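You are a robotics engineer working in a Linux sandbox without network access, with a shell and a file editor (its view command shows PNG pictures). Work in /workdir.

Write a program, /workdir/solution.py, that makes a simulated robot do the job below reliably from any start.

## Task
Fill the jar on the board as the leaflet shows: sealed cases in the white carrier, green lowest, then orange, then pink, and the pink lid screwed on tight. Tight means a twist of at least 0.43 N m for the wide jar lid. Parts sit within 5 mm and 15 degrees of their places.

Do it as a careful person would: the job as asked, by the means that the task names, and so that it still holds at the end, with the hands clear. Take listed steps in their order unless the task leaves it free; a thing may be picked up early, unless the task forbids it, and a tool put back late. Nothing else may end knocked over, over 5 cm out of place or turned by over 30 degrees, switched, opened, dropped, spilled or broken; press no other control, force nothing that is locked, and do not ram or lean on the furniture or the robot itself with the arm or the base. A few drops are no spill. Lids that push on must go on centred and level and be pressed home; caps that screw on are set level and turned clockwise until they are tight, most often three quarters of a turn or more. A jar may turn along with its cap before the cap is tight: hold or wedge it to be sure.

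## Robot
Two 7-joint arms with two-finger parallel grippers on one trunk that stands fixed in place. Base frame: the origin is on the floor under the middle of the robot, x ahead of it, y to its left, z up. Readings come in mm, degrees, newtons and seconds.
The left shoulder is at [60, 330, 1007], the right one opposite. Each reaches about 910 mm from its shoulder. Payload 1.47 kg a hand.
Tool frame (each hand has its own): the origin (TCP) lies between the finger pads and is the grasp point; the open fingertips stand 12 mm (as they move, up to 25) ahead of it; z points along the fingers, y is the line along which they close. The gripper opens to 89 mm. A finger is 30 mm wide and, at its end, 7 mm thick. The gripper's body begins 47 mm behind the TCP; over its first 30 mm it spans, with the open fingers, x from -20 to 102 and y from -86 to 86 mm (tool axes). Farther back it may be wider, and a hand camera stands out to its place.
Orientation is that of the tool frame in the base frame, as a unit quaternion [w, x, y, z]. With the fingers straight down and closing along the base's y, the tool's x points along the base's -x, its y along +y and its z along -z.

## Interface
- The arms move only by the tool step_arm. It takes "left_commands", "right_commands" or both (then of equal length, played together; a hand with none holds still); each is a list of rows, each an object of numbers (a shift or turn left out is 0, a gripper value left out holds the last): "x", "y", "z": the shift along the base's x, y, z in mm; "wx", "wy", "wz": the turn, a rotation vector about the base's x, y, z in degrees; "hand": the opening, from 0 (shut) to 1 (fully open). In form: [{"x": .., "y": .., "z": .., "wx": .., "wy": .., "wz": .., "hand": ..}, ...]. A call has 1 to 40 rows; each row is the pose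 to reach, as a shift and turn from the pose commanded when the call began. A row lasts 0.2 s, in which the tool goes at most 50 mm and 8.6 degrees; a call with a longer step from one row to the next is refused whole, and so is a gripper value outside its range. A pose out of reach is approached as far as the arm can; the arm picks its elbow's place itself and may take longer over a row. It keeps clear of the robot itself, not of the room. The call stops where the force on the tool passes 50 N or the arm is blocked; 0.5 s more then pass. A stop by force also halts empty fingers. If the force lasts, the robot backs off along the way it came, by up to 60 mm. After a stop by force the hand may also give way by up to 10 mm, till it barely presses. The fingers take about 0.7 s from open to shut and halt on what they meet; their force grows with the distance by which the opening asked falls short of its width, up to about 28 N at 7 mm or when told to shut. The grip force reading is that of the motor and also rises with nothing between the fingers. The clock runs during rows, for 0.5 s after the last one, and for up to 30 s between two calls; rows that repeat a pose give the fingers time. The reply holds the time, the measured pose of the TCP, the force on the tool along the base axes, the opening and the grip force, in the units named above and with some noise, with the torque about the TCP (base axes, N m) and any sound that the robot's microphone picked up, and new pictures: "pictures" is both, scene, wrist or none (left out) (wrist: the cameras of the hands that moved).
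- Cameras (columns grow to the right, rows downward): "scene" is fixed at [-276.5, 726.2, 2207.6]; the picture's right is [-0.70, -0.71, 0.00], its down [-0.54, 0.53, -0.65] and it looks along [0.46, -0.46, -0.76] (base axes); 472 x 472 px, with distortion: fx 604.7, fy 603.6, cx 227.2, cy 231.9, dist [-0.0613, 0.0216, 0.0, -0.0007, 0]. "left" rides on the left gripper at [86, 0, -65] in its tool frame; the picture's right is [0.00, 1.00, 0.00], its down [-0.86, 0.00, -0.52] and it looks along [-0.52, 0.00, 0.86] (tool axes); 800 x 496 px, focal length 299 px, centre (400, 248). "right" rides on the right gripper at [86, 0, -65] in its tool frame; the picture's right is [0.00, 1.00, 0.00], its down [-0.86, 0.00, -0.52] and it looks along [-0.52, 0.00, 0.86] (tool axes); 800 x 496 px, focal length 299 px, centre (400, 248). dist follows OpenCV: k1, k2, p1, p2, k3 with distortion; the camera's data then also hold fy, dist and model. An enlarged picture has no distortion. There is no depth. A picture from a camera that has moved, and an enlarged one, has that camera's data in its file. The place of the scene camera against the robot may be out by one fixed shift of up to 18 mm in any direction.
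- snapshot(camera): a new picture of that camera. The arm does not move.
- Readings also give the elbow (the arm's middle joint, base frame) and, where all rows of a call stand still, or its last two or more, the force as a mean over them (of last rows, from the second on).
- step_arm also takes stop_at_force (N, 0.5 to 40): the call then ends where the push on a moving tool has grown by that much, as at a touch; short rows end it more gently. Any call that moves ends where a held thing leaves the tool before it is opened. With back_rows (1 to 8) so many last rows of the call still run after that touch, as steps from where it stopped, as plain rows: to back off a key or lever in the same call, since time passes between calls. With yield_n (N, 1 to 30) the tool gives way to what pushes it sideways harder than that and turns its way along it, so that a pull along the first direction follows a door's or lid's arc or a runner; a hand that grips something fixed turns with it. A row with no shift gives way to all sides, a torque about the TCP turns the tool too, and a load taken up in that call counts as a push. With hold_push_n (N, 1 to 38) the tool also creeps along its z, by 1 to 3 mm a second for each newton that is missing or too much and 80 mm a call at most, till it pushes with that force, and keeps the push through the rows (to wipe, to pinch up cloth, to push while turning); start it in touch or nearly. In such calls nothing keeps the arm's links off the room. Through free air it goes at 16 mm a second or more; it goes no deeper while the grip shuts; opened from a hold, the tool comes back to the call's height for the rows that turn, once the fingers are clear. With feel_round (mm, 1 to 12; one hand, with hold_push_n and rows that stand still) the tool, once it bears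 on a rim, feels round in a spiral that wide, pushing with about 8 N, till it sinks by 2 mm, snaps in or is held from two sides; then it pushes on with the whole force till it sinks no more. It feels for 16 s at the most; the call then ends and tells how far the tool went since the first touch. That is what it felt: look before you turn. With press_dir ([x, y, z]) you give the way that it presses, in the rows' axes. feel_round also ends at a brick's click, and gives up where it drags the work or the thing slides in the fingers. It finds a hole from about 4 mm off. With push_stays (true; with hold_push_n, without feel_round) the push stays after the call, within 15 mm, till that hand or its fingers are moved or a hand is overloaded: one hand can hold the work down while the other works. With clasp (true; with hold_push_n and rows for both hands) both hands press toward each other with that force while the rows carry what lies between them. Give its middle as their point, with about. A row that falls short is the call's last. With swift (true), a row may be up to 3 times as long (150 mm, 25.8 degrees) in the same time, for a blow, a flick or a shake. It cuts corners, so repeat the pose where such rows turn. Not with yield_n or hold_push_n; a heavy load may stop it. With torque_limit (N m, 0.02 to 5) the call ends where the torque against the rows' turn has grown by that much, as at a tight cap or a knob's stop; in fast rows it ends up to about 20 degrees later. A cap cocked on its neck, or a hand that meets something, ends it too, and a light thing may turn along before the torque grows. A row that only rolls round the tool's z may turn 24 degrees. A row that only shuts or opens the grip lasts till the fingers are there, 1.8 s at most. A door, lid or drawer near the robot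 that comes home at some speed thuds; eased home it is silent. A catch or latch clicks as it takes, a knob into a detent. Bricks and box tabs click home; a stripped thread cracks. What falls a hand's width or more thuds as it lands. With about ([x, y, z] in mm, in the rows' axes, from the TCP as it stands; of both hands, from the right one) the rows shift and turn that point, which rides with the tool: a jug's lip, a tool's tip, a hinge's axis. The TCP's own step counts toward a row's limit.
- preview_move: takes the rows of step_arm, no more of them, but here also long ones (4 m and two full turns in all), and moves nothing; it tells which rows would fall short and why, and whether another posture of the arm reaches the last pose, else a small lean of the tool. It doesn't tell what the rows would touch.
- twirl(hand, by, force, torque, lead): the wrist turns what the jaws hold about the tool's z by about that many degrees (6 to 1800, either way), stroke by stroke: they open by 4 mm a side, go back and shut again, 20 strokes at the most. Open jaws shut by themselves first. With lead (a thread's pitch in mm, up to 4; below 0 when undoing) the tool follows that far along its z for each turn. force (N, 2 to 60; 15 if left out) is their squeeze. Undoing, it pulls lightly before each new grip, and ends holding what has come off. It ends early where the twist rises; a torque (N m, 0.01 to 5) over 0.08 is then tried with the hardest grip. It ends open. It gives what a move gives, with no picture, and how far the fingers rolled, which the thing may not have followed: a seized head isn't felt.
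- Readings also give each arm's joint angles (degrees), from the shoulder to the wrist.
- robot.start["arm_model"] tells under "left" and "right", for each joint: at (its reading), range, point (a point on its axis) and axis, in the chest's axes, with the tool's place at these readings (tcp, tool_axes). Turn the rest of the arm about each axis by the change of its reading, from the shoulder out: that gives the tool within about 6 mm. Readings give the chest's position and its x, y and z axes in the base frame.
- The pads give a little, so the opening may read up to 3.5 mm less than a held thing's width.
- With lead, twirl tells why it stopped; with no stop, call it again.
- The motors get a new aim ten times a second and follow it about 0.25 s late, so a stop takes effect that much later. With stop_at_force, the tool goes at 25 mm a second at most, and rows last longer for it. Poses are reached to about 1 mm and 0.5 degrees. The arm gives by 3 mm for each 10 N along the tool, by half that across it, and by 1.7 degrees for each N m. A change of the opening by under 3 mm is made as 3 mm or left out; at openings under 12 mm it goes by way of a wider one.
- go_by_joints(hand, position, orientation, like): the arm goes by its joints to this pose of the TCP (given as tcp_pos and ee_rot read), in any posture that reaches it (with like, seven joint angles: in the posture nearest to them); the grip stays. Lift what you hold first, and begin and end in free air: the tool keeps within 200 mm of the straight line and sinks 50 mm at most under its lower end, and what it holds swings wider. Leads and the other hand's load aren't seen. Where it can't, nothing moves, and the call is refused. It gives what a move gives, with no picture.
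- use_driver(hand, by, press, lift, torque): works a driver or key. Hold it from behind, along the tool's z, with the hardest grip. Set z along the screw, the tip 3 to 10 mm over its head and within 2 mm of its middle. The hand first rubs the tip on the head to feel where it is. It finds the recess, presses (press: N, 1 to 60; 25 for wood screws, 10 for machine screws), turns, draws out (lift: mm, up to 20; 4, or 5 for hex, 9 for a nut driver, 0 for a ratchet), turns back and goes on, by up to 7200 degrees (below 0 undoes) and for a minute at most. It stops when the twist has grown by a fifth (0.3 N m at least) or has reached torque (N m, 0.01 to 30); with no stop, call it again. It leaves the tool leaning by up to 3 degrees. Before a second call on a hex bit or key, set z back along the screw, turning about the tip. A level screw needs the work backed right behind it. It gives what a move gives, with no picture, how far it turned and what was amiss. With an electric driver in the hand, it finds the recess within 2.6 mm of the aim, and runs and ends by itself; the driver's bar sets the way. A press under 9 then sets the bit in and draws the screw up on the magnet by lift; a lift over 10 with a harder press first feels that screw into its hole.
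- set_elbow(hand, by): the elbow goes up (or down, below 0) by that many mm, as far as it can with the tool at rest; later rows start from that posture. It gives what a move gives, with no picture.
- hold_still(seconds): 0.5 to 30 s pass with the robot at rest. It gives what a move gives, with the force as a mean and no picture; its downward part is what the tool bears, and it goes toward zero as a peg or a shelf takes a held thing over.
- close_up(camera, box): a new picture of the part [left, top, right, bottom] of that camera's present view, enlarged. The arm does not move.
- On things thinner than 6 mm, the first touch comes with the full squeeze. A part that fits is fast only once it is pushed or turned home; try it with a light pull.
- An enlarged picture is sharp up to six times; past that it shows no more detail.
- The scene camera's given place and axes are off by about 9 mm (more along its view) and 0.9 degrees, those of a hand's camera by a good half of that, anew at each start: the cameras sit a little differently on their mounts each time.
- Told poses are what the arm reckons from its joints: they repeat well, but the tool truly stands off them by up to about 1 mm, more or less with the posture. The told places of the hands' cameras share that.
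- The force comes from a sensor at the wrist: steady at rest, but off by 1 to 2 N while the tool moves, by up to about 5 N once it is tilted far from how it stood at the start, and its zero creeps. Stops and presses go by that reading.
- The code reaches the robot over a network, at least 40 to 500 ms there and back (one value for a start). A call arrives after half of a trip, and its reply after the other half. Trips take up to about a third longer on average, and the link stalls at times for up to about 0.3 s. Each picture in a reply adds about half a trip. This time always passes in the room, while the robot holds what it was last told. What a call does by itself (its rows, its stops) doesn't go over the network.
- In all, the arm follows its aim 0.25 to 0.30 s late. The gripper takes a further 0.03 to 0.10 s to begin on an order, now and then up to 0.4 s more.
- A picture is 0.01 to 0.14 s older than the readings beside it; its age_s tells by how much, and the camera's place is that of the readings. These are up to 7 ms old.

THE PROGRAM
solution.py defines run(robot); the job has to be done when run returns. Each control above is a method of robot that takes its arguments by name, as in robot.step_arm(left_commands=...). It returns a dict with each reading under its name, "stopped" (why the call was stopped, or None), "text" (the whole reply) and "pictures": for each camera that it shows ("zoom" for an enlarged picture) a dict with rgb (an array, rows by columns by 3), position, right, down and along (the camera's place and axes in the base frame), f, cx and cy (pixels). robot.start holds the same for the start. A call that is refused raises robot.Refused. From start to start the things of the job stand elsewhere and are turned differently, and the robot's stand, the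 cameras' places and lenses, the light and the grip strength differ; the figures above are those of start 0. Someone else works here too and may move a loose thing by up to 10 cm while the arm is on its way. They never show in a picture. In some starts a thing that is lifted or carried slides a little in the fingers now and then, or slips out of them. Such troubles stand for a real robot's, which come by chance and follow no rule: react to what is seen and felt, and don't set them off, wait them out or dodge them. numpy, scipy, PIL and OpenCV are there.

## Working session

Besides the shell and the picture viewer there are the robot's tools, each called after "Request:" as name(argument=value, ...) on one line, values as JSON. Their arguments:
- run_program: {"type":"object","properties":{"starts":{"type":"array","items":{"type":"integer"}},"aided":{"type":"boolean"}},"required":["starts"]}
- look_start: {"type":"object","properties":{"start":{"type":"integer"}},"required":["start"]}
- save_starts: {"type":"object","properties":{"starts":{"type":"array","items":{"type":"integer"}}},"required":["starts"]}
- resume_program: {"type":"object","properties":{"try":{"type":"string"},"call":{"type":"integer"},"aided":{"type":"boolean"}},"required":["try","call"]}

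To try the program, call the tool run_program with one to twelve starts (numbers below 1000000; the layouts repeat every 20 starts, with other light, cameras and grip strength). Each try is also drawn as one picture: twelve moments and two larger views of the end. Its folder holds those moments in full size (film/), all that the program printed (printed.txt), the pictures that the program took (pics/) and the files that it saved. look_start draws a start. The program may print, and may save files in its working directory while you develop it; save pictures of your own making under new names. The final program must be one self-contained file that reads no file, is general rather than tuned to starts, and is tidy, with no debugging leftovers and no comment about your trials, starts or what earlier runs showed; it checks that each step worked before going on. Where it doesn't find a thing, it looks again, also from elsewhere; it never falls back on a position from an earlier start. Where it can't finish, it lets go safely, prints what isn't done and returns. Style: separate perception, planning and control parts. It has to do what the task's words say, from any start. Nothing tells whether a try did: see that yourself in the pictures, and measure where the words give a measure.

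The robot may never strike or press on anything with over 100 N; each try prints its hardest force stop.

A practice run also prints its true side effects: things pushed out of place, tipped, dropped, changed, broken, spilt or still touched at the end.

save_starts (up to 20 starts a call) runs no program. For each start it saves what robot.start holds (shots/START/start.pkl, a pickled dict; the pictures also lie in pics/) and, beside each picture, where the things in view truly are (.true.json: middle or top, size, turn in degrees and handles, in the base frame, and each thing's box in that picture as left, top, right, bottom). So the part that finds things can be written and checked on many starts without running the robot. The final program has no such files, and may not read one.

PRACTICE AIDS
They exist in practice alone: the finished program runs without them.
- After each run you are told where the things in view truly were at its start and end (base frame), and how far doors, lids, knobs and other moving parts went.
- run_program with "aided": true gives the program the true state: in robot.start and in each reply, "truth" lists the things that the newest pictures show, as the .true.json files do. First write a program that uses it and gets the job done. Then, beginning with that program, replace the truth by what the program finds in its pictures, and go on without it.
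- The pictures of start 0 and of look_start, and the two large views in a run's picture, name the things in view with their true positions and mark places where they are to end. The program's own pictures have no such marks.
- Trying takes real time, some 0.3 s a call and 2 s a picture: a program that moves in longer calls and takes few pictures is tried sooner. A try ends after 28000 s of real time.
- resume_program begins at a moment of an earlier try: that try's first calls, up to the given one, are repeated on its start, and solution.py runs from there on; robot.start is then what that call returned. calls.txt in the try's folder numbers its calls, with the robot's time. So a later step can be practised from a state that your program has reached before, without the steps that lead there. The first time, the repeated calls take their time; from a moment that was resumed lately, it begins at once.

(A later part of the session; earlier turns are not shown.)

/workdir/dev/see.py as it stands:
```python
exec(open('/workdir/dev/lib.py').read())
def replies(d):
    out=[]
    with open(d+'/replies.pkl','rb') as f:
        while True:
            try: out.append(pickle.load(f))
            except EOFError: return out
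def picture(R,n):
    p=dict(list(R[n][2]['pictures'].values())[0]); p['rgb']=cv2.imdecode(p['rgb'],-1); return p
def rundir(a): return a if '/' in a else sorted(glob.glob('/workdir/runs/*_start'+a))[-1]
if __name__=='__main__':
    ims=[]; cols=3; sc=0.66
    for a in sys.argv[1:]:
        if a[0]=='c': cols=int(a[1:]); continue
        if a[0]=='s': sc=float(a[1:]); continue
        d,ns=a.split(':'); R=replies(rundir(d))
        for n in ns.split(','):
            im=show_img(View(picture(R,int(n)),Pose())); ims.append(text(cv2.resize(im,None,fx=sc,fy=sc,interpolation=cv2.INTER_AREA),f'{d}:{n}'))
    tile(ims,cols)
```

```bash
cd /workdir; grep -v drift runs/024_start509/log.txt | sed -n '/^\[ 1[3-9]/,/^\[ 42/p' | cut -c1-190 | grep -vE "spot (green|orange|pink|lid)" | head -50; echo ....; grep -v drift runs/024_start509/log.txt | sed -n '/^\[20[89]/,/^\[219/p' | cut -c1-330
```

```text
[ 13  25.7] r go_b  [305.7 -38.5 973.2] err [-0.6  0.1 -0.4 -0.   0.1 -0.1] open 88.8 F [0.2, 0.2, -0.6] T [-0.03, 0.02, 0.01] j7 -160  
[ 14  27.1] r step  [306.6 -39.  973.3] err [ 0.3 -0.4 -0.3  0.1  0.1 -0.1] open 34.0 F [0.1, 0.1, -0.2] T [-0.01, 0.02, 0.02] j7 -160  
[ 15  27.1]    spot carrier sup 0.64 [306.2 -38.9 761. ] yaw 60.0 tilt 0.0 rested [306.3 -38.9 760.7] 
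[ 15  27.1]    fit ['carrier'] sup 0.65 [306.2 -38.9 761.1] yaw 60.1 tilt 0.2 moved [-0.  -0.3  0.4  0.2 -0.   0.9]
[ 15  27.1]    plan knob_move 0.2s ('right', 'carrier', '[306.3 -38.8 760.7] yaw 60.1 tilt 0.0', 'grip', 'slant 0', 'bay', None, 'goal', '[438.1 -39.5 764.7] yaw 180.0 tilt 0.0')
[ 16  31.5] r step  [306.5 -38.8 887.4] err [ 0.2  0.  -0.2  0.1  0.1 -0. ] open 34.0 F [0.2, 0.2, -0.2] T [-0.03, 0.05, 0.01] j7 -161  
[ 17  31.5]    fit ['carrier'] sup 0.20 [306.3 -38.7 761.2] yaw 59.0 tilt 1.1 moved [-0.1  0.1  0.5  1.1  0.  -1.2]
[ 17  31.5] PRINT Trouble: the carrier is no longer where it was seen.
[ 17  31.5] ===== recover
[ 18  33.0] r step  [305.9 -39.3 926. ] err [-0.4 -0.5  0.3  0.1  0.  -0. ] open 34.0 F [-0.2, 0.1, -0.6] T [-0.02, -0.02, 0.01] j7 -161  
[ 19  40.2] r go_b  [438.3 -39.5 973.5] err [ 0.2  0.  -0.1  0.   0.2 -0.3] open 34.0 F [0.1, 0.2, -0.3] T [-0.02, 0.01, 0.03] j7 158  
[ 20  40.2]    find_carrier_in_jar sup 0.16 [3.7 2.8 4.1] yaw 119.0 tilt 0.0
[ 20  40.2]    fit_jar sup 0.59 [437.6 -38.5 760.7] yaw 0.2 tilt 0.0
[ 20  40.2] ===== place_carrier
[ 21  48.1] r go_b  [ 280.7 -389.5 1280.1] err [0.7 0.5 0.1 0.2 0.  0.2] open 34.0 F [0.1, 0.1, -0.2] T [0.0, 0.04, 0.02] j7 -119  
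[ 22  50.7] l go_b  [ 387.6   92.7 1010.7] err [ 0.3  1.4 -0.   0.1 -0.1  0.1] open 88.8 F [-0.2, -0.3, -0.2] T [0.06, -0.02, -0.01] j7 -159  
[ 23  50.7]    measure_mount sup 0.95 [-2.7  0.5  3. ] yaw -0.4 tilt 0.6
[ 23  50.7]    spot carrier sup 0.70 [316.2   4.2 760.4] yaw 60.3 tilt 0.0 rested [316.2   4.3 760.7] 
[ 23  50.7]    plan knob_move 0.2s ('left', 'carrier', '[316.2   4.3 760.7] yaw 60.3 tilt 0.0', 'grip', 'slant 0', 'bay', None, 'goal', '[437.6 -38.5 764.7] yaw -179.8 tilt 0.0')
[ 24  57.1] l go_b  [316.2   5.  974.1] err [ 0.   0.7  0.4  0.4 -0.1  0.2] open 88.8 F [-0.2, 0.0, 0.0] T [0.0, -0.03, 0.0] j7 -158  
[ 25  59.1] l step  [316.4   4.1 973.8] err [ 0.2 -0.2  0.1 -0.  -0.1  0.2] open 33.5 F [-0.4, 0.0, 0.0] T [0.01, -0.05, 0.01] j7 -158  
[ 26  59.1]    spot carrier sup 0.66 [316.7   4.3 760.7] yaw 59.9 tilt 0.0 rested [316.7   4.3 760.7] 
[ 26  59.1]    fit ['carrier'] sup 0.65 [316.6   4.3 760.8] yaw 60.1 tilt 0.4 moved [ 0.4  0.   0.1  0.3  0.3 -0.2]
[ 26  59.1]    plan knob_move 0.2s ('left', 'carrier', '[316.7   4.3 760.7] yaw 59.9 tilt 0.0', 'grip', 'slant 0', 'bay', None, 'goal', '[437.6 -38.5 764.7] yaw -59.8 tilt 0.0')
[ 27  63.3] l step  [316.5   4.4 887.6] err [-0.2  0.1 -0.1  0.1 -0.  -0.1] open 33.5 F [0.1, -0.2, -0.2] T [0.03, 0.01, 0.01] j7 -158  
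[ 28  63.3]    fit ['carrier'] sup 0.71 [316.6   4.3 761.1] yaw 59.6 tilt 0.1 moved [-0.1 -0.   0.3  0.1 -0.  -0.4]
[ 29  64.4] l step  [316.9   4.2 876. ] err [ 0.3 -0.1 -0.  -0.  -0.1  0.3] open 33.5 F [-0.1, 0.0, -0.1] T [0.01, -0.02, 0.01] j7 -158  
[ 30  65.9] l step touch [316.4   3.9 858.1] err [-0.2 -0.4  0.1  0.1 -0.1 -0.2] open 33.5 F [-0.3, -0.1, -0.1] T [0.01, -0.05, 0.0] j7 -159  
[ 31  66.9] l step  [316.4   4.1 857.9] err [-0.2 -0.2 -0.1  0.1 -0.  -0.2] open 15.5 F [-0.3, 0.1, -0.1] T [0.01, -0.05, 0.01] j7 -159  
[ 32  68.8] l step  [316.2   4.8 973.6] err [-0.5  0.5 -0.1 -0.1  0.3 -0.1] open 15.5 F [-0.4, 0.2, -0.5] T [-0.03, -0.06, 0.0] j7 -159  
[ 33  74.3] l go_b  [437.4 -38.7 973.5] err [-0.2 -0.2 -0.2 -0.1  0.2 -0.2] open 15.5 F [0.1, -0.2, -0.5] T [0.03, 0.02, 0.01] j7 75  
[ 34  74.3]    find_held sup 0.30 [-0.4 -0.5 95.5] yaw -20.8 tilt 179.2
[ 34  74.3] PRINT Trouble: the carrier has shifted in the fingers.
[ 34  74.3] ===== recover
[ 35  77.3] l go_b  [304.3 -39.  973.7] err [-0.8 -0.1  0.   0.   0.3 -0.1] open 15.5 F [0.1, 0.3, -0.8] T [-0.04, 0.01, 0.01] j7 146  
[ 36  78.7] l step  [305.2 -39.1 887.8] err [ 0.1 -0.2  0.1  0.  -0.2 -0.2] open 15.5 F [-0.3, 0.0, -0.8] T [0.0, -0.04, 0.0] j7 147  
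[ 37  78.7]    find_held sup 0.36 [ 0.3 -0.4 95.6] yaw -98.2 tilt 179.3
[ 38  80.8] l step touch [305.2 -38.8 865.7] err [ 0.1  0.1  0.   0.1 -0.1 -0.2] open 15.5 F [-0.1, -0.1, -0.7] T [0.01, -0.01, 0.01] j7 147  
[ 39  81.8] l step touch [305.2 -39.2 857.8] err [ 0.1 -0.3  1.6  0.  -0.3 -0.1] open 15.5 F [-0.8, -0.2, 3.1] T [0.0, -0.13, -0.01] j7 147  
[ 40  83.1] l step  [305.1 -39.1 856.3] err [-0.  -0.2  0.1  0.   0.2 -0.2] open 34.0 F [-0.2, 0.0, -0.2] T [-0.01, -0.03, 0.0] j7 147  
[ 41  84.9] l step  [305.4 -39.1 973.8] err [ 0.3 -0.2  0.1  0.   0.2 -0.2] open 34.0 F [-0.2, -0.1, -0.5] T [0.02, -0.02, 0.0] j7 145  
[ 42  91.6] l go_b  [437.8 -38.5 973.6] err [ 0.2  0.  -0.1 -0.2  0.1  0. ] open 34.0 F [0.0, -0.3, -0.3] T [0.05, 0.0, 0.0] j7 -150  
....
[208 350.9] l step touch [450.5 -59.  838.5] err [-0.4  0.5 -0.3  0.  -0.3 -0.2] open 34.8 F [-0.2, 0.0, -0.1] T [0.0, -0.02, 0.0] j7 -16  
[209 351.9] l step  [450.4 -58.9 838.7] err [-0.5  0.6 -0.1  0.  -0.3 -0.2] open 38.8 F [-0.1, 0.0, 0.1] T [0.01, -0.01, 0.0] j7 -16  
[210 353.5] l step  [451.8 -60.  926.2] err [-0.1 -0.1  0.5 -0.1 -0.1 -0.1] open 38.8 F [-0.1, -0.2, 0.3] T [0.04, 0.0, 0.0] j7 -16  
[211 353.5]    fit ['carrier'] sup 0.61 [439.3 -39.1 765.6] yaw 179.4 tilt 0.0 moved [ 0.2 -0.2  0.2  0.  -0.   0.1]
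[211 353.5]    BAYS 2 cover 0.80 0.83 0.00 | 0: 0.2° -0.2 -0.9 z-0.3 t0.6 s0.86 | 1: 0.1° 0.7 0.6 z-0.2 t0.3 s0.70
[211 353.5] ===== pack_case
[211 353.5]    plan case_move 0.2s ('right', 'pink', '[228.4 211.  764.5] yaw -46.2 tilt 19.1', 'grip', 1, 'bay', 2, 'goal', '[453.3 -15.4 814.1] yaw 59.4 tilt 0.0')
[212 358.0] l go_b  [ 279.5  390.1 1280.1] err [-0.5  0.1  0.1 -0.1 -0.2  0.2] open 38.8 F [-0.4, -0.4, 0.1] T [0.05, -0.04, 0.01] j7 -118  
[213 363.5] r go_b  [224.7 213.9 925.2] err [-0.4  0.  -0.5 -0.2 -0.1  0.1] open 34.0 F [0.2, -0.2, -0.7] T [0.05, 0.04, 0.01] j7 120  
[214 364.6] r step  [224.9 213.8 926. ] err [-0.2 -0.1  0.3 -0.1  0.   0.1] open 44.8 F [0.2, 0.0, -0.5] T [0.02, 0.04, 0.01] j7 120  
[215 364.6]    spot pink sup 0.76 [228.4 210.7 763.3] yaw -46.4 tilt 21.0 rested [228.8 210.3 765. ] seal 0.95
[215 364.6]    fit ['pink'] sup 0.76 [228.7 210.3 764.9] yaw -46.2 tilt 20.9 moved [ 0.3 -0.7  0.4 -0.2 -1.8 -0.1]
[216 364.6]    spot pink sup 0.80 [229.  210.2 765.7] yaw -46.5 tilt 21.2 rested [228.8 210.3 765.1] seal 1.22
[216 364.6]    fit ['pink'] sup 0.80 [229.  210.2 765.9] yaw -46.5 tilt 21.2 moved [ 0.3 -0.2  0.9 -0.1 -0.3 -0.1]
[216 364.6]    plan case_move 0.3s ('right', 'pink', '[228.8 210.3 765.1] yaw -46.5 tilt 21.2', 'grip', 0, 'bay', 2, 'goal', '[453.3 -15.4 814.1] yaw 59.4 tilt 0.0')
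[217 368.1] r step  [211.8 212.7 840.2] err [ 4.9  0.1 26.2 -0.1  5.1 -0.1] open 44.8 F [-0.3, 0.1, -0.2] T [0.0, -0.02, 0.0] j7 140  
[217 368.1] PRINT Trouble: the right arm was stopped short of its goal.
[217 368.1] ===== recover
[218 369.0] r step  [209.  212.7 848.4] err [  5.5   0.3 -77.3   0.1  -0.1   0. ] open 44.8 F [-0.3, -0.3, -0.8] T [0.06, -0.08, 0.01] j7 140  
[218 369.0] PRINT Trouble: the right arm was stopped short of its goal.
[218 369.0] ===== recover
[219 369.9] r step  [209.2 212.7 848.5] err [  8.6   0.3 -77.2   0.    0.    0. ] open 44.8 F [-0.2, -0.3, -0.9] T [0.07, -0.07, 0.01] j7 140  
```

```bash
cd /workdir; grep -v drift runs/024_start518/log.txt | sed -n '/^\[ 76/,/^\[126/p' | grep -E "green|plan|PRINT" | cut -c1-220 | head -40; grep -E "^(9[01]|1(24|25)) " runs/024_start518/calls.txt; python3 dev/see.py 511:149 515:61 518:91,125 509:34 510:34 c3 s0.66 || grep -n close_up runs/024_start51[15]/calls.txt | grep -E ":(14[6-9]|15[0-2]|5[89]|6[0-4]) "
```

```text
[ 85 173.1]    spot green sup 0.45 [528.1 -49.5 751.7] yaw 27.2 tilt 1.4 rested [520.  -51.3 769.4] seal -0.14
[ 85 173.1]    plan case_move 0.3s ('right', 'green', '[520.  -51.3 769.4] yaw 27.2 tilt 0.0', 'grip', 'slant 0', 'bay', None, 'goal', '[346.2  57.5 769.4] yaw 0.0 tilt 0.0')
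[ 88 183.2]    spot green sup 0.75 [518.8 -46.1 759.1] yaw 75.3 tilt 152.1 rested [521.8 -51.9 777. ] seal 0.00
[ 88 183.2]    fit ['green'] sup 0.58 [521.  -50.3 767.5] yaw 24.5 tilt 1.3 moved [ 1.   1.  -1.9 -1.2  0.6 -2.7]
[ 89 183.2]    spot green sup 0.51 [521.1 -50.7 768.4] yaw 114.2 tilt 0.4 rested [521.3 -51.  769.4] seal -0.23
[ 89 183.2]    fit ['green'] sup 0.38 [523.3 -52.6 776. ] yaw 94.1 tilt 151.2 moved [ 1.5 -0.7 -0.9  3.8  3.4 -1.2]
[ 89 183.2]    plan case_move 0.1s ('right', 'green', '[521.3 -51.  769.4] yaw 114.2 tilt 0.0', 'grip', 2, 'bay', 2, 'goal', '[501.9  79.9 776.6] yaw 60.1 tilt 0.0')
[ 91 187.0]    fit ['green'] sup 0.56 [520.7 -50.2 769.4] yaw 114.4 tilt 1.7 moved [-0.6  0.8  0.  -1.5 -0.8  0.1]
[ 91 187.0] PRINT Trouble: the green case lies otherwise than it seemed.
[102 212.4]    spot green sup 0.59 [525.4 -50.3 757.5] yaw 24.1 tilt 9.7 rested [520.1 -51.5 768.8] seal -0.13
[102 212.4]    plan case_move 0.4s ('right', 'green', '[520.1 -51.5 768.8] yaw 24.1 tilt 0.0', 'grip', 'slant 0', 'bay', None, 'goal', '[345.2  58.  768.8] yaw 0.0 tilt 0.0')
[105 222.2]    spot green sup 0.59 [520.6 -49.9 765.9] yaw 114.4 tilt 0.6 rested [521.1 -50.9 768.8] seal -0.23
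[105 222.2]    fit ['green'] sup 0.59 [520.8 -50.6 767.6] yaw 24.4 tilt 1.2 moved [ 0.8  0.9 -1.2 -0.9  0.8  0.4]
[106 222.2]    spot green sup 0.60 [520.7 -49.8 768.8] yaw 15.5 tilt 154.6 rested [521.6 -51.7 774.7] seal 0.00
[106 222.2]    fit ['green'] sup 0.51 [521.2 -51.2 769.5] yaw 114.3 tilt 1.7 moved [ 0.2 -0.4  0.7 -1.6 -0.6 -0.1]
[106 222.2]    plan case_move 1.7s None
[106 222.2] PRINT Trouble: no way was found to take the green case.
[116 251.0]    spot green sup 0.45 [528.  -49.2 751.6] yaw 27.4 tilt 1.4 rested [520.  -51.1 768.8] seal -0.13
[116 251.0]    plan case_move 0.7s ('right', 'green', '[520.  -51.1 768.8] yaw 27.4 tilt 0.0', 'grip', 'slant 0', 'bay', None, 'goal', '[345.1  57.7 768.8] yaw 0.0 tilt 0.0')
[119 261.1]    spot green sup 0.74 [518.6 -46.2 759.1] yaw 71.3 tilt 149.5 rested [521.6 -51.9 776.9] seal 0.00
[119 261.1]    fit ['green'] sup 0.58 [520.9 -50.5 767.7] yaw 24.8 tilt 1.2 moved [ 0.9  0.6 -1.  -0.8  0.9 -2.6]
[120 261.1]    spot green sup 0.50 [521.  -50.8 768.4] yaw 114.2 tilt 0.4 rested [521.1 -50.9 768.8] seal -0.24
[120 261.1]    fit ['green'] sup 0.38 [522.9 -52.5 775.5] yaw 87.2 tilt 148.4 moved [ 1.3 -0.6 -1.3  3.9  2.8 -1.2]
[120 261.1]    plan case_move 0.1s ('left', 'green', '[521.1 -50.9 768.8] yaw 114.2 tilt 0.0', 'grip', 2, 'bay', 2, 'goal', '[500.9  79.2 775.6] yaw 59.6 tilt 0.0')
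[125 275.8]    fit ['green'] sup 0.00 [521.1 -50.9 768.8] yaw 114.2 tilt 0.0 moved [-0. -0. -0.  0. -0.  0.]
[125 275.8] PRINT Trouble: the green case is no longer where it was seen.
90 187.0 s step_arm
91 187.3 s close_up
124 275.8 s step_arm
125 276.2 s close_up
```

```bash
cd /workdir; ls; wc -l src/*.py; cat build.sh; ls runs | tail -20
```

```text
build.sh
dev
exp
pics
runs
shots
solution.py
src
start0
  161 src/a_geometry.py
   95 src/b_parts.py
  186 src/c_core.py
   35 src/d_calib.py
   95 src/e_models.py
  238 src/f_find.py
  152 src/g_scene.py
   59 src/h_reach.py
  241 src/i_plan.py
  136 src/j_control.py
  452 src/k_job.py
 1850 total
#!/bin/bash
# usage: build.sh [final | extra.py]
cd /workdir
python3 - "$@" <<'P'
import sys,glob
s='\n\n\n'.join(open(f).read().strip('\n') for f in sorted(glob.glob('src/*.py')))+'\n'
if sys.argv[1:]!=['final']:
    s+=open('dev/debug.py').read()
    for f in sys.argv[1:]: s+='\n'+open(f).read()
open('solution.py','w').write(s); compile(s,'solution.py','exec'); print(len(s.splitlines()),'lines')
P
022_start366
022_start381
022_start386
023_start384
023_start385
023_start404
023_start405
023_start425
024_start503
024_start509
024_start510
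024_start511
024_start512
024_start513
024_start514
024_start515
024_start516
024_start517
024_start518
024_start519
```

```bash
cd /workdir; cat src/a_geometry.py src/b_parts.py src/c_core.py
```

```text
"""Fill the jar as the leaflet shows: carrier in, green, orange and pink cases, lid on tight.

Lengths are in mm, angles in degrees, and places in the robot's base frame unless said otherwise.
The file has five parts: geometry, perception, planning, control and the job itself.
"""
import collections
import copy
import functools
import itertools
import re
from dataclasses import dataclass, field, replace

import cv2
import numpy as np
from scipy import ndimage
from scipy.spatial import ConvexHull
from scipy.spatial.transform import Rotation

# =====================================================================================
# Geometry
# =====================================================================================

UP = np.array([0.0, 0.0, 1.0])


def unit(v):
    v = np.asarray(v, float)
    return v / (np.linalg.norm(v, axis=-1, keepdims=True) + 1e-12)


def wrap(angle, period=360.0):
    return (angle + period / 2) % period - period / 2


def heading(angle):
    """Level unit vector(s) at the given angle(s) from x."""
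    a = np.radians(angle)
    return np.stack([np.cos(a), np.sin(a), np.zeros_like(a)], axis=-1)


def bearing(v):
    return float(np.degrees(np.arctan2(v[1], v[0])))


def grid(*axes):
    return np.stack(np.meshgrid(*axes, indexing="ij"), axis=-1).reshape(-1, len(axes))


def span(half, step):
    return np.arange(-round(half / step), round(half / step) + 1) * step


def turn(rotvec):
    return Rotation.from_rotvec(np.asarray(rotvec, float), degrees=True).as_matrix()


def rotvec(matrix):
    return Rotation.from_matrix(matrix).as_rotvec(degrees=True)


class Pose:
    """A rigid frame: origin `p` and axes as the columns of `R`."""

    def __init__(self, p=(0, 0, 0), R=None):
        self.p = np.array(p, float)
        self.R = np.eye(3) if R is None else np.array(R, float)

    @staticmethod
    def level(p, yaw=0.0):
        return Pose(p, turn([0, 0, yaw]))

    def __mul__(self, other):
        return Pose(self.apply(other.p), self.R @ other.R)

    def inverse(self):
        return Pose(-self.p @ self.R, self.R.T)

    def apply(self, points):
        return np.asarray(points, float) @ self.R.T + self.p

    def local(self, points):
        return (np.asarray(points, float) - self.p) @ self.R

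    def shifted(self, shift):
        return Pose(self.p + shift, self.R)

    def at_height(self, z):
        return Pose([self.p[0], self.p[1], z], self.R)

    def stepped(self, step):
        """This frame shifted by step[:3] and turned about its origin by step[3:]."""
        return Pose(self.p + step[:3], turn(step[3:6]) @ self.R)

    def step_to(self, other):
        return np.r_[other.p - self.p, rotvec(other.R @ self.R.T)]

    def way_to(self, other, count):
        """Evenly spaced frames on the straight way to another, which is the last of them."""
        step = self.step_to(other)
        return [self.stepped(step * (k + 1) / count) for k in range(count)]

    def near(self, other, mm, degrees):
        step = self.step_to(other)
        return np.linalg.norm(step[:3]) <= mm and np.linalg.norm(step[3:]) <= degrees

    def backed(self, distance):
        """This frame drawn back along its own z."""
        return self.shifted(-distance * self.R[:, 2])

    def levelled(self):
        return Pose.level(self.p, self.yaw)

    @property
    def yaw(self):
        """Turn about the vertical that is left when the tilt is taken out."""
        return float(np.degrees(np.arctan2(self.R[1, 0] - self.R[0, 1], self.R[0, 0] + self.R[1, 1])))

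    @property
    def tilt(self):
        return float(np.degrees(np.arccos(np.clip(self.R[2, 2], -1, 1))))


class Solid:
    """A convex body, given by its corners."""

    def __init__(self, corners):
        self.corners = np.asarray(corners, float)
        self.hull = ConvexHull(self.corners)
        self.planes = np.unique(self.hull.equations.round(4), axis=0)
        self.bounds = self.corners.min(0), self.corners.max(0)

    def wires(self, spacing=6.0):
        """Points along the edges and across the faces."""
        pairs = {tuple(sorted(pair)) for face in self.hull.simplices for pair in itertools.combinations(face, 2)}
        points = np.concatenate([np.linspace(a, b, int(np.linalg.norm(b - a) / spacing) + 2)
                                 for a, b in self.corners[np.array(sorted(pairs))]])
        return points[np.unique(np.round(points * 2 / spacing), axis=0, return_index=True)[1]]

    def touches(self, points, margin):
        """Whether any of the points lies in the body, grown by the margin."""
        points = points[np.all((points > self.bounds[0] - margin) & (points < self.bounds[1] + margin), axis=1)]
        return bool(np.any((points @ self.planes[:, :3].T + self.planes[:, 3]).max(1) < margin))

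    def hides(self, points, eye, margin):
        """Whether the body, grown by the margin, lies between each point and the eye."""
        here = points @ self.planes[:, :3].T + self.planes[:, 3] - margin
        there = self.planes[:, :3] @ eye + self.planes[:, 3] - margin
        crossing = here / np.where(here == there, 1e-9, here - there)
        enter = np.where(here > 0, np.where(there < 0, crossing, 2), 0).max(1)
        leave = np.where((here <= 0) & (there > 0), crossing, 1).min(1)
        return enter < leave


def box(x, y, z):
    return Solid(grid(x, y, z))


def spindle(profile, sides, centre=(0, 0, 0), phase=0.0):
    """A body of rotation about z with the given (radius, height) pairs."""
    ring = heading(phase + np.arange(sides) * 360.0 / sides)
    return Solid(np.concatenate([radius * ring + z * UP + centre for radius, z in profile]))
# ---- The parts and the gripper -------------------------------------------------------

# Board frame: origin on its top under the jar's axis, x across the board away from the robot.
BOARD_X, BOARD_Y, BOARD_THICKNESS = (-195.0, 75.0), (-280.0, 280.0), 11.0
JAR_HEIGHT, JAR_FLOOR, JAR_MOUTH, JAR_RADIUS = 98.0, 4.0, 54.0, 63.0
JAR_BODY = spindle([(JAR_RADIUS, 0), (JAR_RADIUS, 80), (58, JAR_HEIGHT)], 24)
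JAR_FOOT = spindle([(60.6, 0), (60.6, JAR_FLOOR)], 8, phase=22.5)
CHOCKS = [Solid(Pose.level([0, 0, 0], angle).apply(grid((57, 67), (-17.5, 17.5), (0, 7))))
          for angle in (45, 135, 225, 315)]
BOARD_SLAB = box(BOARD_X, BOARD_Y, (-BOARD_THICKNESS, 0))
TABLE = box((-600, 600), (-900, 900), (-100, -BOARD_THICKNESS))

# Carrier frame: origin under the middle of its disc, x through the middle of a bay.
CARRIER_HEIGHT, CARRIER_FLOOR = 89.0, 3.0
BAYS, BAY_ANGLES, BAY_RADIUS = range(3), (0.0, 120.0, 240.0), 27.5
CARRIER_DISC = spindle([(50.5, 0), (50.5, CARRIER_FLOOR)], 60)
CARRIER_POST = spindle([(15.1, CARRIER_FLOOR), (15.1, 57)], 3, phase=60)
CARRIER_KNOB = spindle([(6.4, 57), (8, 87), (6.9, CARRIER_HEIGHT)], 24)
CARRIER_PINS = [spindle([(1.85, CARRIER_FLOOR), (1.85, 59), (0.9, 60)], 8,
                        turn([0, 0, angle]) @ [44.3, side * 18.25, 0])
                for angle in BAY_ANGLES for side in (1, -1)]

# Lid frame: origin in the middle of its lower rim.
LID_SKIRT, LID_HEIGHT = 18.0, 42.0
LID_TIGHT, LID_PITCH = 0.43, 3.5  # N m, and mm a turn
LID_LOOSE, LID_HOME = 88.8, 85.2  # height of its rim over the board when set on the jar, and when tight
LID_CAP = spindle([(59.1, 0), (59.35, LID_SKIRT - 1.1), (58.2, LID_SKIRT)], 60)
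LID_KNOB = spindle([(13.5, LID_SKIRT), (14, LID_HEIGHT - 3), (11.5, LID_HEIGHT)], 24)

# Case frame: origin in its middle, x toward the sealed side, z through the sealed top.
CASE_WIDTH, CASE_HEIGHT = 34.7, 18.2
LAYERS = ("green", "orange", "pink")


def rounded_box(half_width, half_height, corner, edge):
    corners = []
    for quarter, swing, rise, side in itertools.product(range(4), range(0, 91, 18), range(0, 91, 30), (1, -1)):
        middle = (half_width - corner) * np.sqrt(2) * heading(45 + 90 * quarter)
        radius = corner - edge + edge * np.cos(np.radians(rise))
        height = half_height - edge + edge * np.sin(np.radians(rise))
        corners.append(middle + radius * heading(90 * quarter + swing) + side * height * UP)
    return Solid(corners)


CASE_BODY = rounded_box(CASE_WIDTH / 2, CASE_HEIGHT / 2, 7.3, 3.0)


@dataclass(eq=False)
class Part:
    """What the hand has to know of a kind of part."""
    solids: list
    middle: float   # height of its middle in its own frame
    radius: float   # of a ball about that middle that holds all of it
    width: float    # between the fingers that hold it
    opening: float  # of the fingers on their way to it

    def __post_init__(self):
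        self.wires = np.concatenate([solid.wires() for solid in self.solids])
        self.footprint = np.linalg.norm(self.wires[:, :2], axis=1).max()


CASE = Part([CASE_BODY], 0.0, 26.0, CASE_WIDTH, 45.0)
CARRIER = Part([CARRIER_DISC, CARRIER_POST, CARRIER_KNOB] + CARRIER_PINS, 35.0, 62.0, 15.7, 34.0)
LID = Part([LID_CAP, LID_KNOB], 14.0, 62.0, 27.5, 46.0)
PARTS = {"carrier": CARRIER, "lid": LID, **dict.fromkeys(LAYERS, CASE)}

# The leaflet shows the carrier with one bay toward the robot.
CARRIER_SEATS = [Pose.level([0, 0, JAR_FLOOR], 180.0 + angle) for angle in BAY_ANGLES]


def case_seat(layer, bay):
    """The place of a case in the carrier's frame, with its seal outward."""
    angle = BAY_ANGLES[bay]
    return Pose.level(BAY_RADIUS * heading(angle) + (CARRIER_FLOOR + (layer + 0.5) * CASE_HEIGHT) * UP, angle)


# Tool frame: origin between the pads, x toward the camera, z along the fingers.
FULL_OPENING = 88.8
DOWN = turn([0, 180, 0])
HAND_BODY = [box((-22, 22), (-52, 52), (-80, -47)), box((-60, 45), (-52, 52), (-250, -80)),
             box((72, 106), (-22, 22), (-100, -58)), box((20, 100), (-12, 12), (-125, -75))]


def fingertip(opening):
    """How far the fingertips stand ahead of the TCP."""
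    return 25.0 - (opening / 2 - 10.0) ** 2 / 89.0


def finger_solids(opening):
    """Pad, back plate and links of both fingers."""
    inner, tip = opening / 2, fingertip(opening)
    pad = grid((-15.2, 15.2), (inner, inner + 7), (tip - 40, tip))
    plate = grid((-8, 8), (inner, inner + 14), (tip - 42, tip - 11))
    links = np.r_[grid((-8, 8), (inner, inner + 15.5), [tip - 41]), grid((-8, 8), (10, 59 + opening / 3), (-47, -77))]
    return [Solid(corners * [1, side, 1]) for side in (1, -1) for corners in (pad, plate, links)]
# =====================================================================================
# Perception: pictures and the fitting of outlines
# =====================================================================================


class View:
    """A picture and the pose of the camera that took it (x right, y down, z ahead)."""

    def __init__(self, picture, camera, screens=(), board_chroma=(0.25, -0.32)):
        self.camera = camera
        self.screens = list(screens)  # (solid, pose) of what is in the way
        self.board_chroma = np.array(board_chroma)
        self.f = float(picture["f"])
        self.centre = np.array([picture["cx"], picture["cy"]], float) - 0.5
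        self.rgb = np.asarray(picture["rgb"], np.float32)
        self.size = np.array(self.rgb.shape[1::-1])
        self.smooth = cv2.GaussianBlur(self.rgb, (0, 0), 0.8) + np.float32(0.04 * np.percentile(self.rgb[::4, ::4], 90) + 1)
        self.log = np.log(self.smooth)

    def within(self, frame):
        """The same view, with all places counted in another frame."""
        view, back = copy.copy(self), frame.inverse()
        view.camera = back * self.camera
        view.screens = [(solid, back * where) for solid, where in self.screens]
        return view

    def behind(self, screens):
        """The same view, with more things that may be in the way."""
        view = copy.copy(self)
        view.screens = self.screens + list(screens)
        return view

    def project(self, points):
        q = self.camera.local(points)
        return self.centre + self.f * q[..., :2] / np.maximum(q[..., 2:], 1e-3)

    def rays(self, pixels):
        q = (np.asarray(pixels, float) - self.centre) / self.f
        return np.concatenate([q, np.ones_like(q[..., :1])], axis=-1) @ self.camera.R.T

    def on_level(self, pixels, z):
        """Where the rays through these pixels meet the height z."""
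        rays = self.rays(pixels)
        return self.camera.p + rays * (z - self.camera.p[2]) / np.minimum(rays[..., 2:], -1e-3)

    def scale(self, point):
        """Pixels per mm at a point."""
        return self.f / max(self.camera.local(point)[2], 1.0)

    def shows(self, pixels, margin=2):
        return np.all((pixels >= margin) & (pixels <= self.size - 1 - margin), axis=-1)

    def sees(self, points):
        """Which points have nothing between them and the camera."""
        seen = np.ones(len(points), bool)
        for solid, where in self.screens:
            seen &= ~solid.hides(where.local(points), where.local(self.camera.p), 1.0)
        return seen


def sample(image, pixels):
    """Bilinear samples of an image at an array of pixel places (..., 2)."""
    pixels = np.asarray(pixels, np.float32)
    flat = pixels.reshape(-1, 2)
    padded = np.zeros((-(-len(flat) // 512) * 512, 2), np.float32)
    padded[:len(flat)] = flat
    values = cv2.remap(image, padded.reshape(-1, 512, 2), None, cv2.INTER_LINEAR,
                       borderMode=cv2.BORDER_REPLICATE)
    return values.reshape(len(padded), -1)[:len(flat)].reshape(pixels.shape[:-1] + image.shape[2:])


@dataclass
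class Outline:
    """Points on the edges of a thing, in its own frame."""
    points: np.ndarray
    tangents: np.ndarray
    outward: np.ndarray   # any direction that leads from the thing across the edge
    contrast: np.ndarray  # expected change of log colour on the way out; zero if unknown

    def __getitem__(self, keep):
        return Outline(self.points[keep], self.tangents[keep], self.outward[keep], self.contrast[keep])

    def __add__(self, other):
        return Outline(*(np.concatenate([a, b]) for a, b in zip(vars(self).values(), vars(other).values())))

    def __len__(self):
        return len(self.points)


GAMMA = 2.2  # a lens blurs light, not pixel values
BRIGHTER = np.ones(3) / np.sqrt(3)
ANY = np.zeros(3)


def line(start, end, count, outward, contrast=ANY):
    points = np.linspace(np.array(start, float), np.array(end, float), count)
    same = np.ones((count, 1))
    return Outline(points, same * unit(points[-1] - points[0]), same * outward, same * contrast)


def circle(radius, z, count, contrast=ANY):
    angles = np.arange(count) * 360.0 / count
    return Outline(radius * heading(angles) + z * UP, heading(angles + 90), heading(angles),
                   np.ones((count, 1)) * contrast)


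def joined(outlines):
    outlines = list(outlines)
    return sum(outlines[1:], outlines[0])


def project_outline(view, pose, outline):
    """Pixel places of an outline and its outward normals in the picture."""
    pixels = view.project(pose.apply(outline.points))
    along = unit(view.project(pose.apply(outline.points + 0.05 * outline.tangents)) - pixels)
    normals = np.stack([along[:, 1], -along[:, 0]], axis=1)
    out = view.project(pose.apply(outline.points + 0.05 * outline.outward)) - pixels
    return pixels, normals * np.where((normals * out).sum(1) < 0, -1, 1)[:, None]


def find_edges(view, pixels, normals, contrast, reach, width):
    """For each point the offset (px) along its normal to the best edge, and that edge's strength."""
    spacing = max(0.5, reach / 16)
    offsets = span(reach + 6 * spacing, spacing)
    sideways = np.linspace(-width, width, 5)[:, None, None, None] * (normals[:, ::-1] * [1, -1])[:, None]
    places = pixels[:, None] + offsets[:, None] * normals[:, None] + sideways
    profiles = sample(view.smooth, places).mean(0) ** GAMMA
    slopes = ndimage.gaussian_filter1d(profiles, 1.4, axis=1, order=1, mode="nearest") * 3.5 / GAMMA
    slopes = (slopes / ndimage.gaussian_filter1d(profiles, 6.0 / spacing, axis=1, mode="nearest"))[:, 5:-5]
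    offsets = offsets[5:-5]
    known = contrast.any(1)[:, None]
    strength = np.where(known, (slopes * contrast[:, None]).sum(2), np.linalg.norm(slopes, axis=2))
    peaks = (strength[:, 1:-1] >= strength[:, :-2]) & (strength[:, 1:-1] >= strength[:, 2:])
    nearness = np.exp(-0.8 * (offsets[1:-1] / reach) ** 2)
    best = np.argmax(np.where(peaks, strength[:, 1:-1] * nearness, -1), axis=1) + 1
    rows = np.arange(len(best))
    before, at, after = (strength[rows, best + k] for k in (-1, 0, 1))
    vertex = np.clip(0.5 * (after - before) / (2 * at - before - after + 1e-9), -0.5, 0.5)
    return offsets[best] + vertex * spacing, np.where(peaks[rows, best - 1], np.maximum(at, 0), 0)


@dataclass
class Fit:
    pose: Pose
    support: float  # share of the outline that lies on an edge of the picture


def fit_outline(views, outline_of, pose, freedom, reaches, faint=0.08, tolerance=0.4):
    """Move a pose till the thing's outline lies on the edges of the pictures.

    outline_of(view, pose) gives the outline that a view should show. `freedom` holds the spread
    allowed for the shift and the turn about the first pose, `reaches` how far (mm) edges are sought
    in each round, and `faint` the strength below which an edge counts less.
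    """
    first, support = pose, 0.0
    stiffness = np.r_[1 / np.maximum(np.array(freedom, float), 1e-3), 1 / 0.15] ** 2
    for reach in reaches:
        rows, misses, weights = [], [], []
        for view in views:
            outline = outline_of(view, pose)
            pixels, normals = project_outline(view, pose, outline)
            seen = view.shows(pixels, 3)
            if not seen.any():
                continue
            outline, pixels, normals = outline[seen], pixels[seen], normals[seen]
            scale = view.scale(pose.apply(outline.points.mean(0)))
            offsets, strength = find_edges(view, pixels, normals, outline.contrast,
                                           max(reach * scale, 1.5), max(0.6 * scale, 1.0))
            columns = [((view.project(pose.stepped(step).apply(outline.points)) - pixels) * normals).sum(1)
                       for step in 0.01 * np.eye(6)]
            # The last column lets the whole outline swell a little, as blur makes it do.
            rows.append(np.c_[np.array(columns).T / (0.01 * scale), np.ones(len(pixels))])
            misses.append(offsets / scale)
            weights.append(strength ** 2 / (strength ** 2 + faint ** 2))
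        if not rows:
            return Fit(pose, 0.0)
        rows, misses, weights = map(np.concatenate, (rows, misses, weights))
        strayed, step = np.r_[first.step_to(pose), 0], np.zeros(7)
        for width in (reach, reach / 2, reach / 3, reach / 4, reach / 4):
            width = max(width, tolerance / 2)
            w = weights / (1 + ((misses - rows @ step) / width) ** 2) ** 2 / (2 * width) ** 2
            step = np.linalg.solve(rows.T @ (rows * w[:, None]) + np.diag(stiffness),
                                   rows.T @ (w * misses) - stiffness * strayed)
        pose = pose.stepped(step)
        support = float(np.mean(weights * np.exp(-0.5 * ((misses - rows @ step) / tolerance) ** 2)))
    return Fit(pose, support)
```

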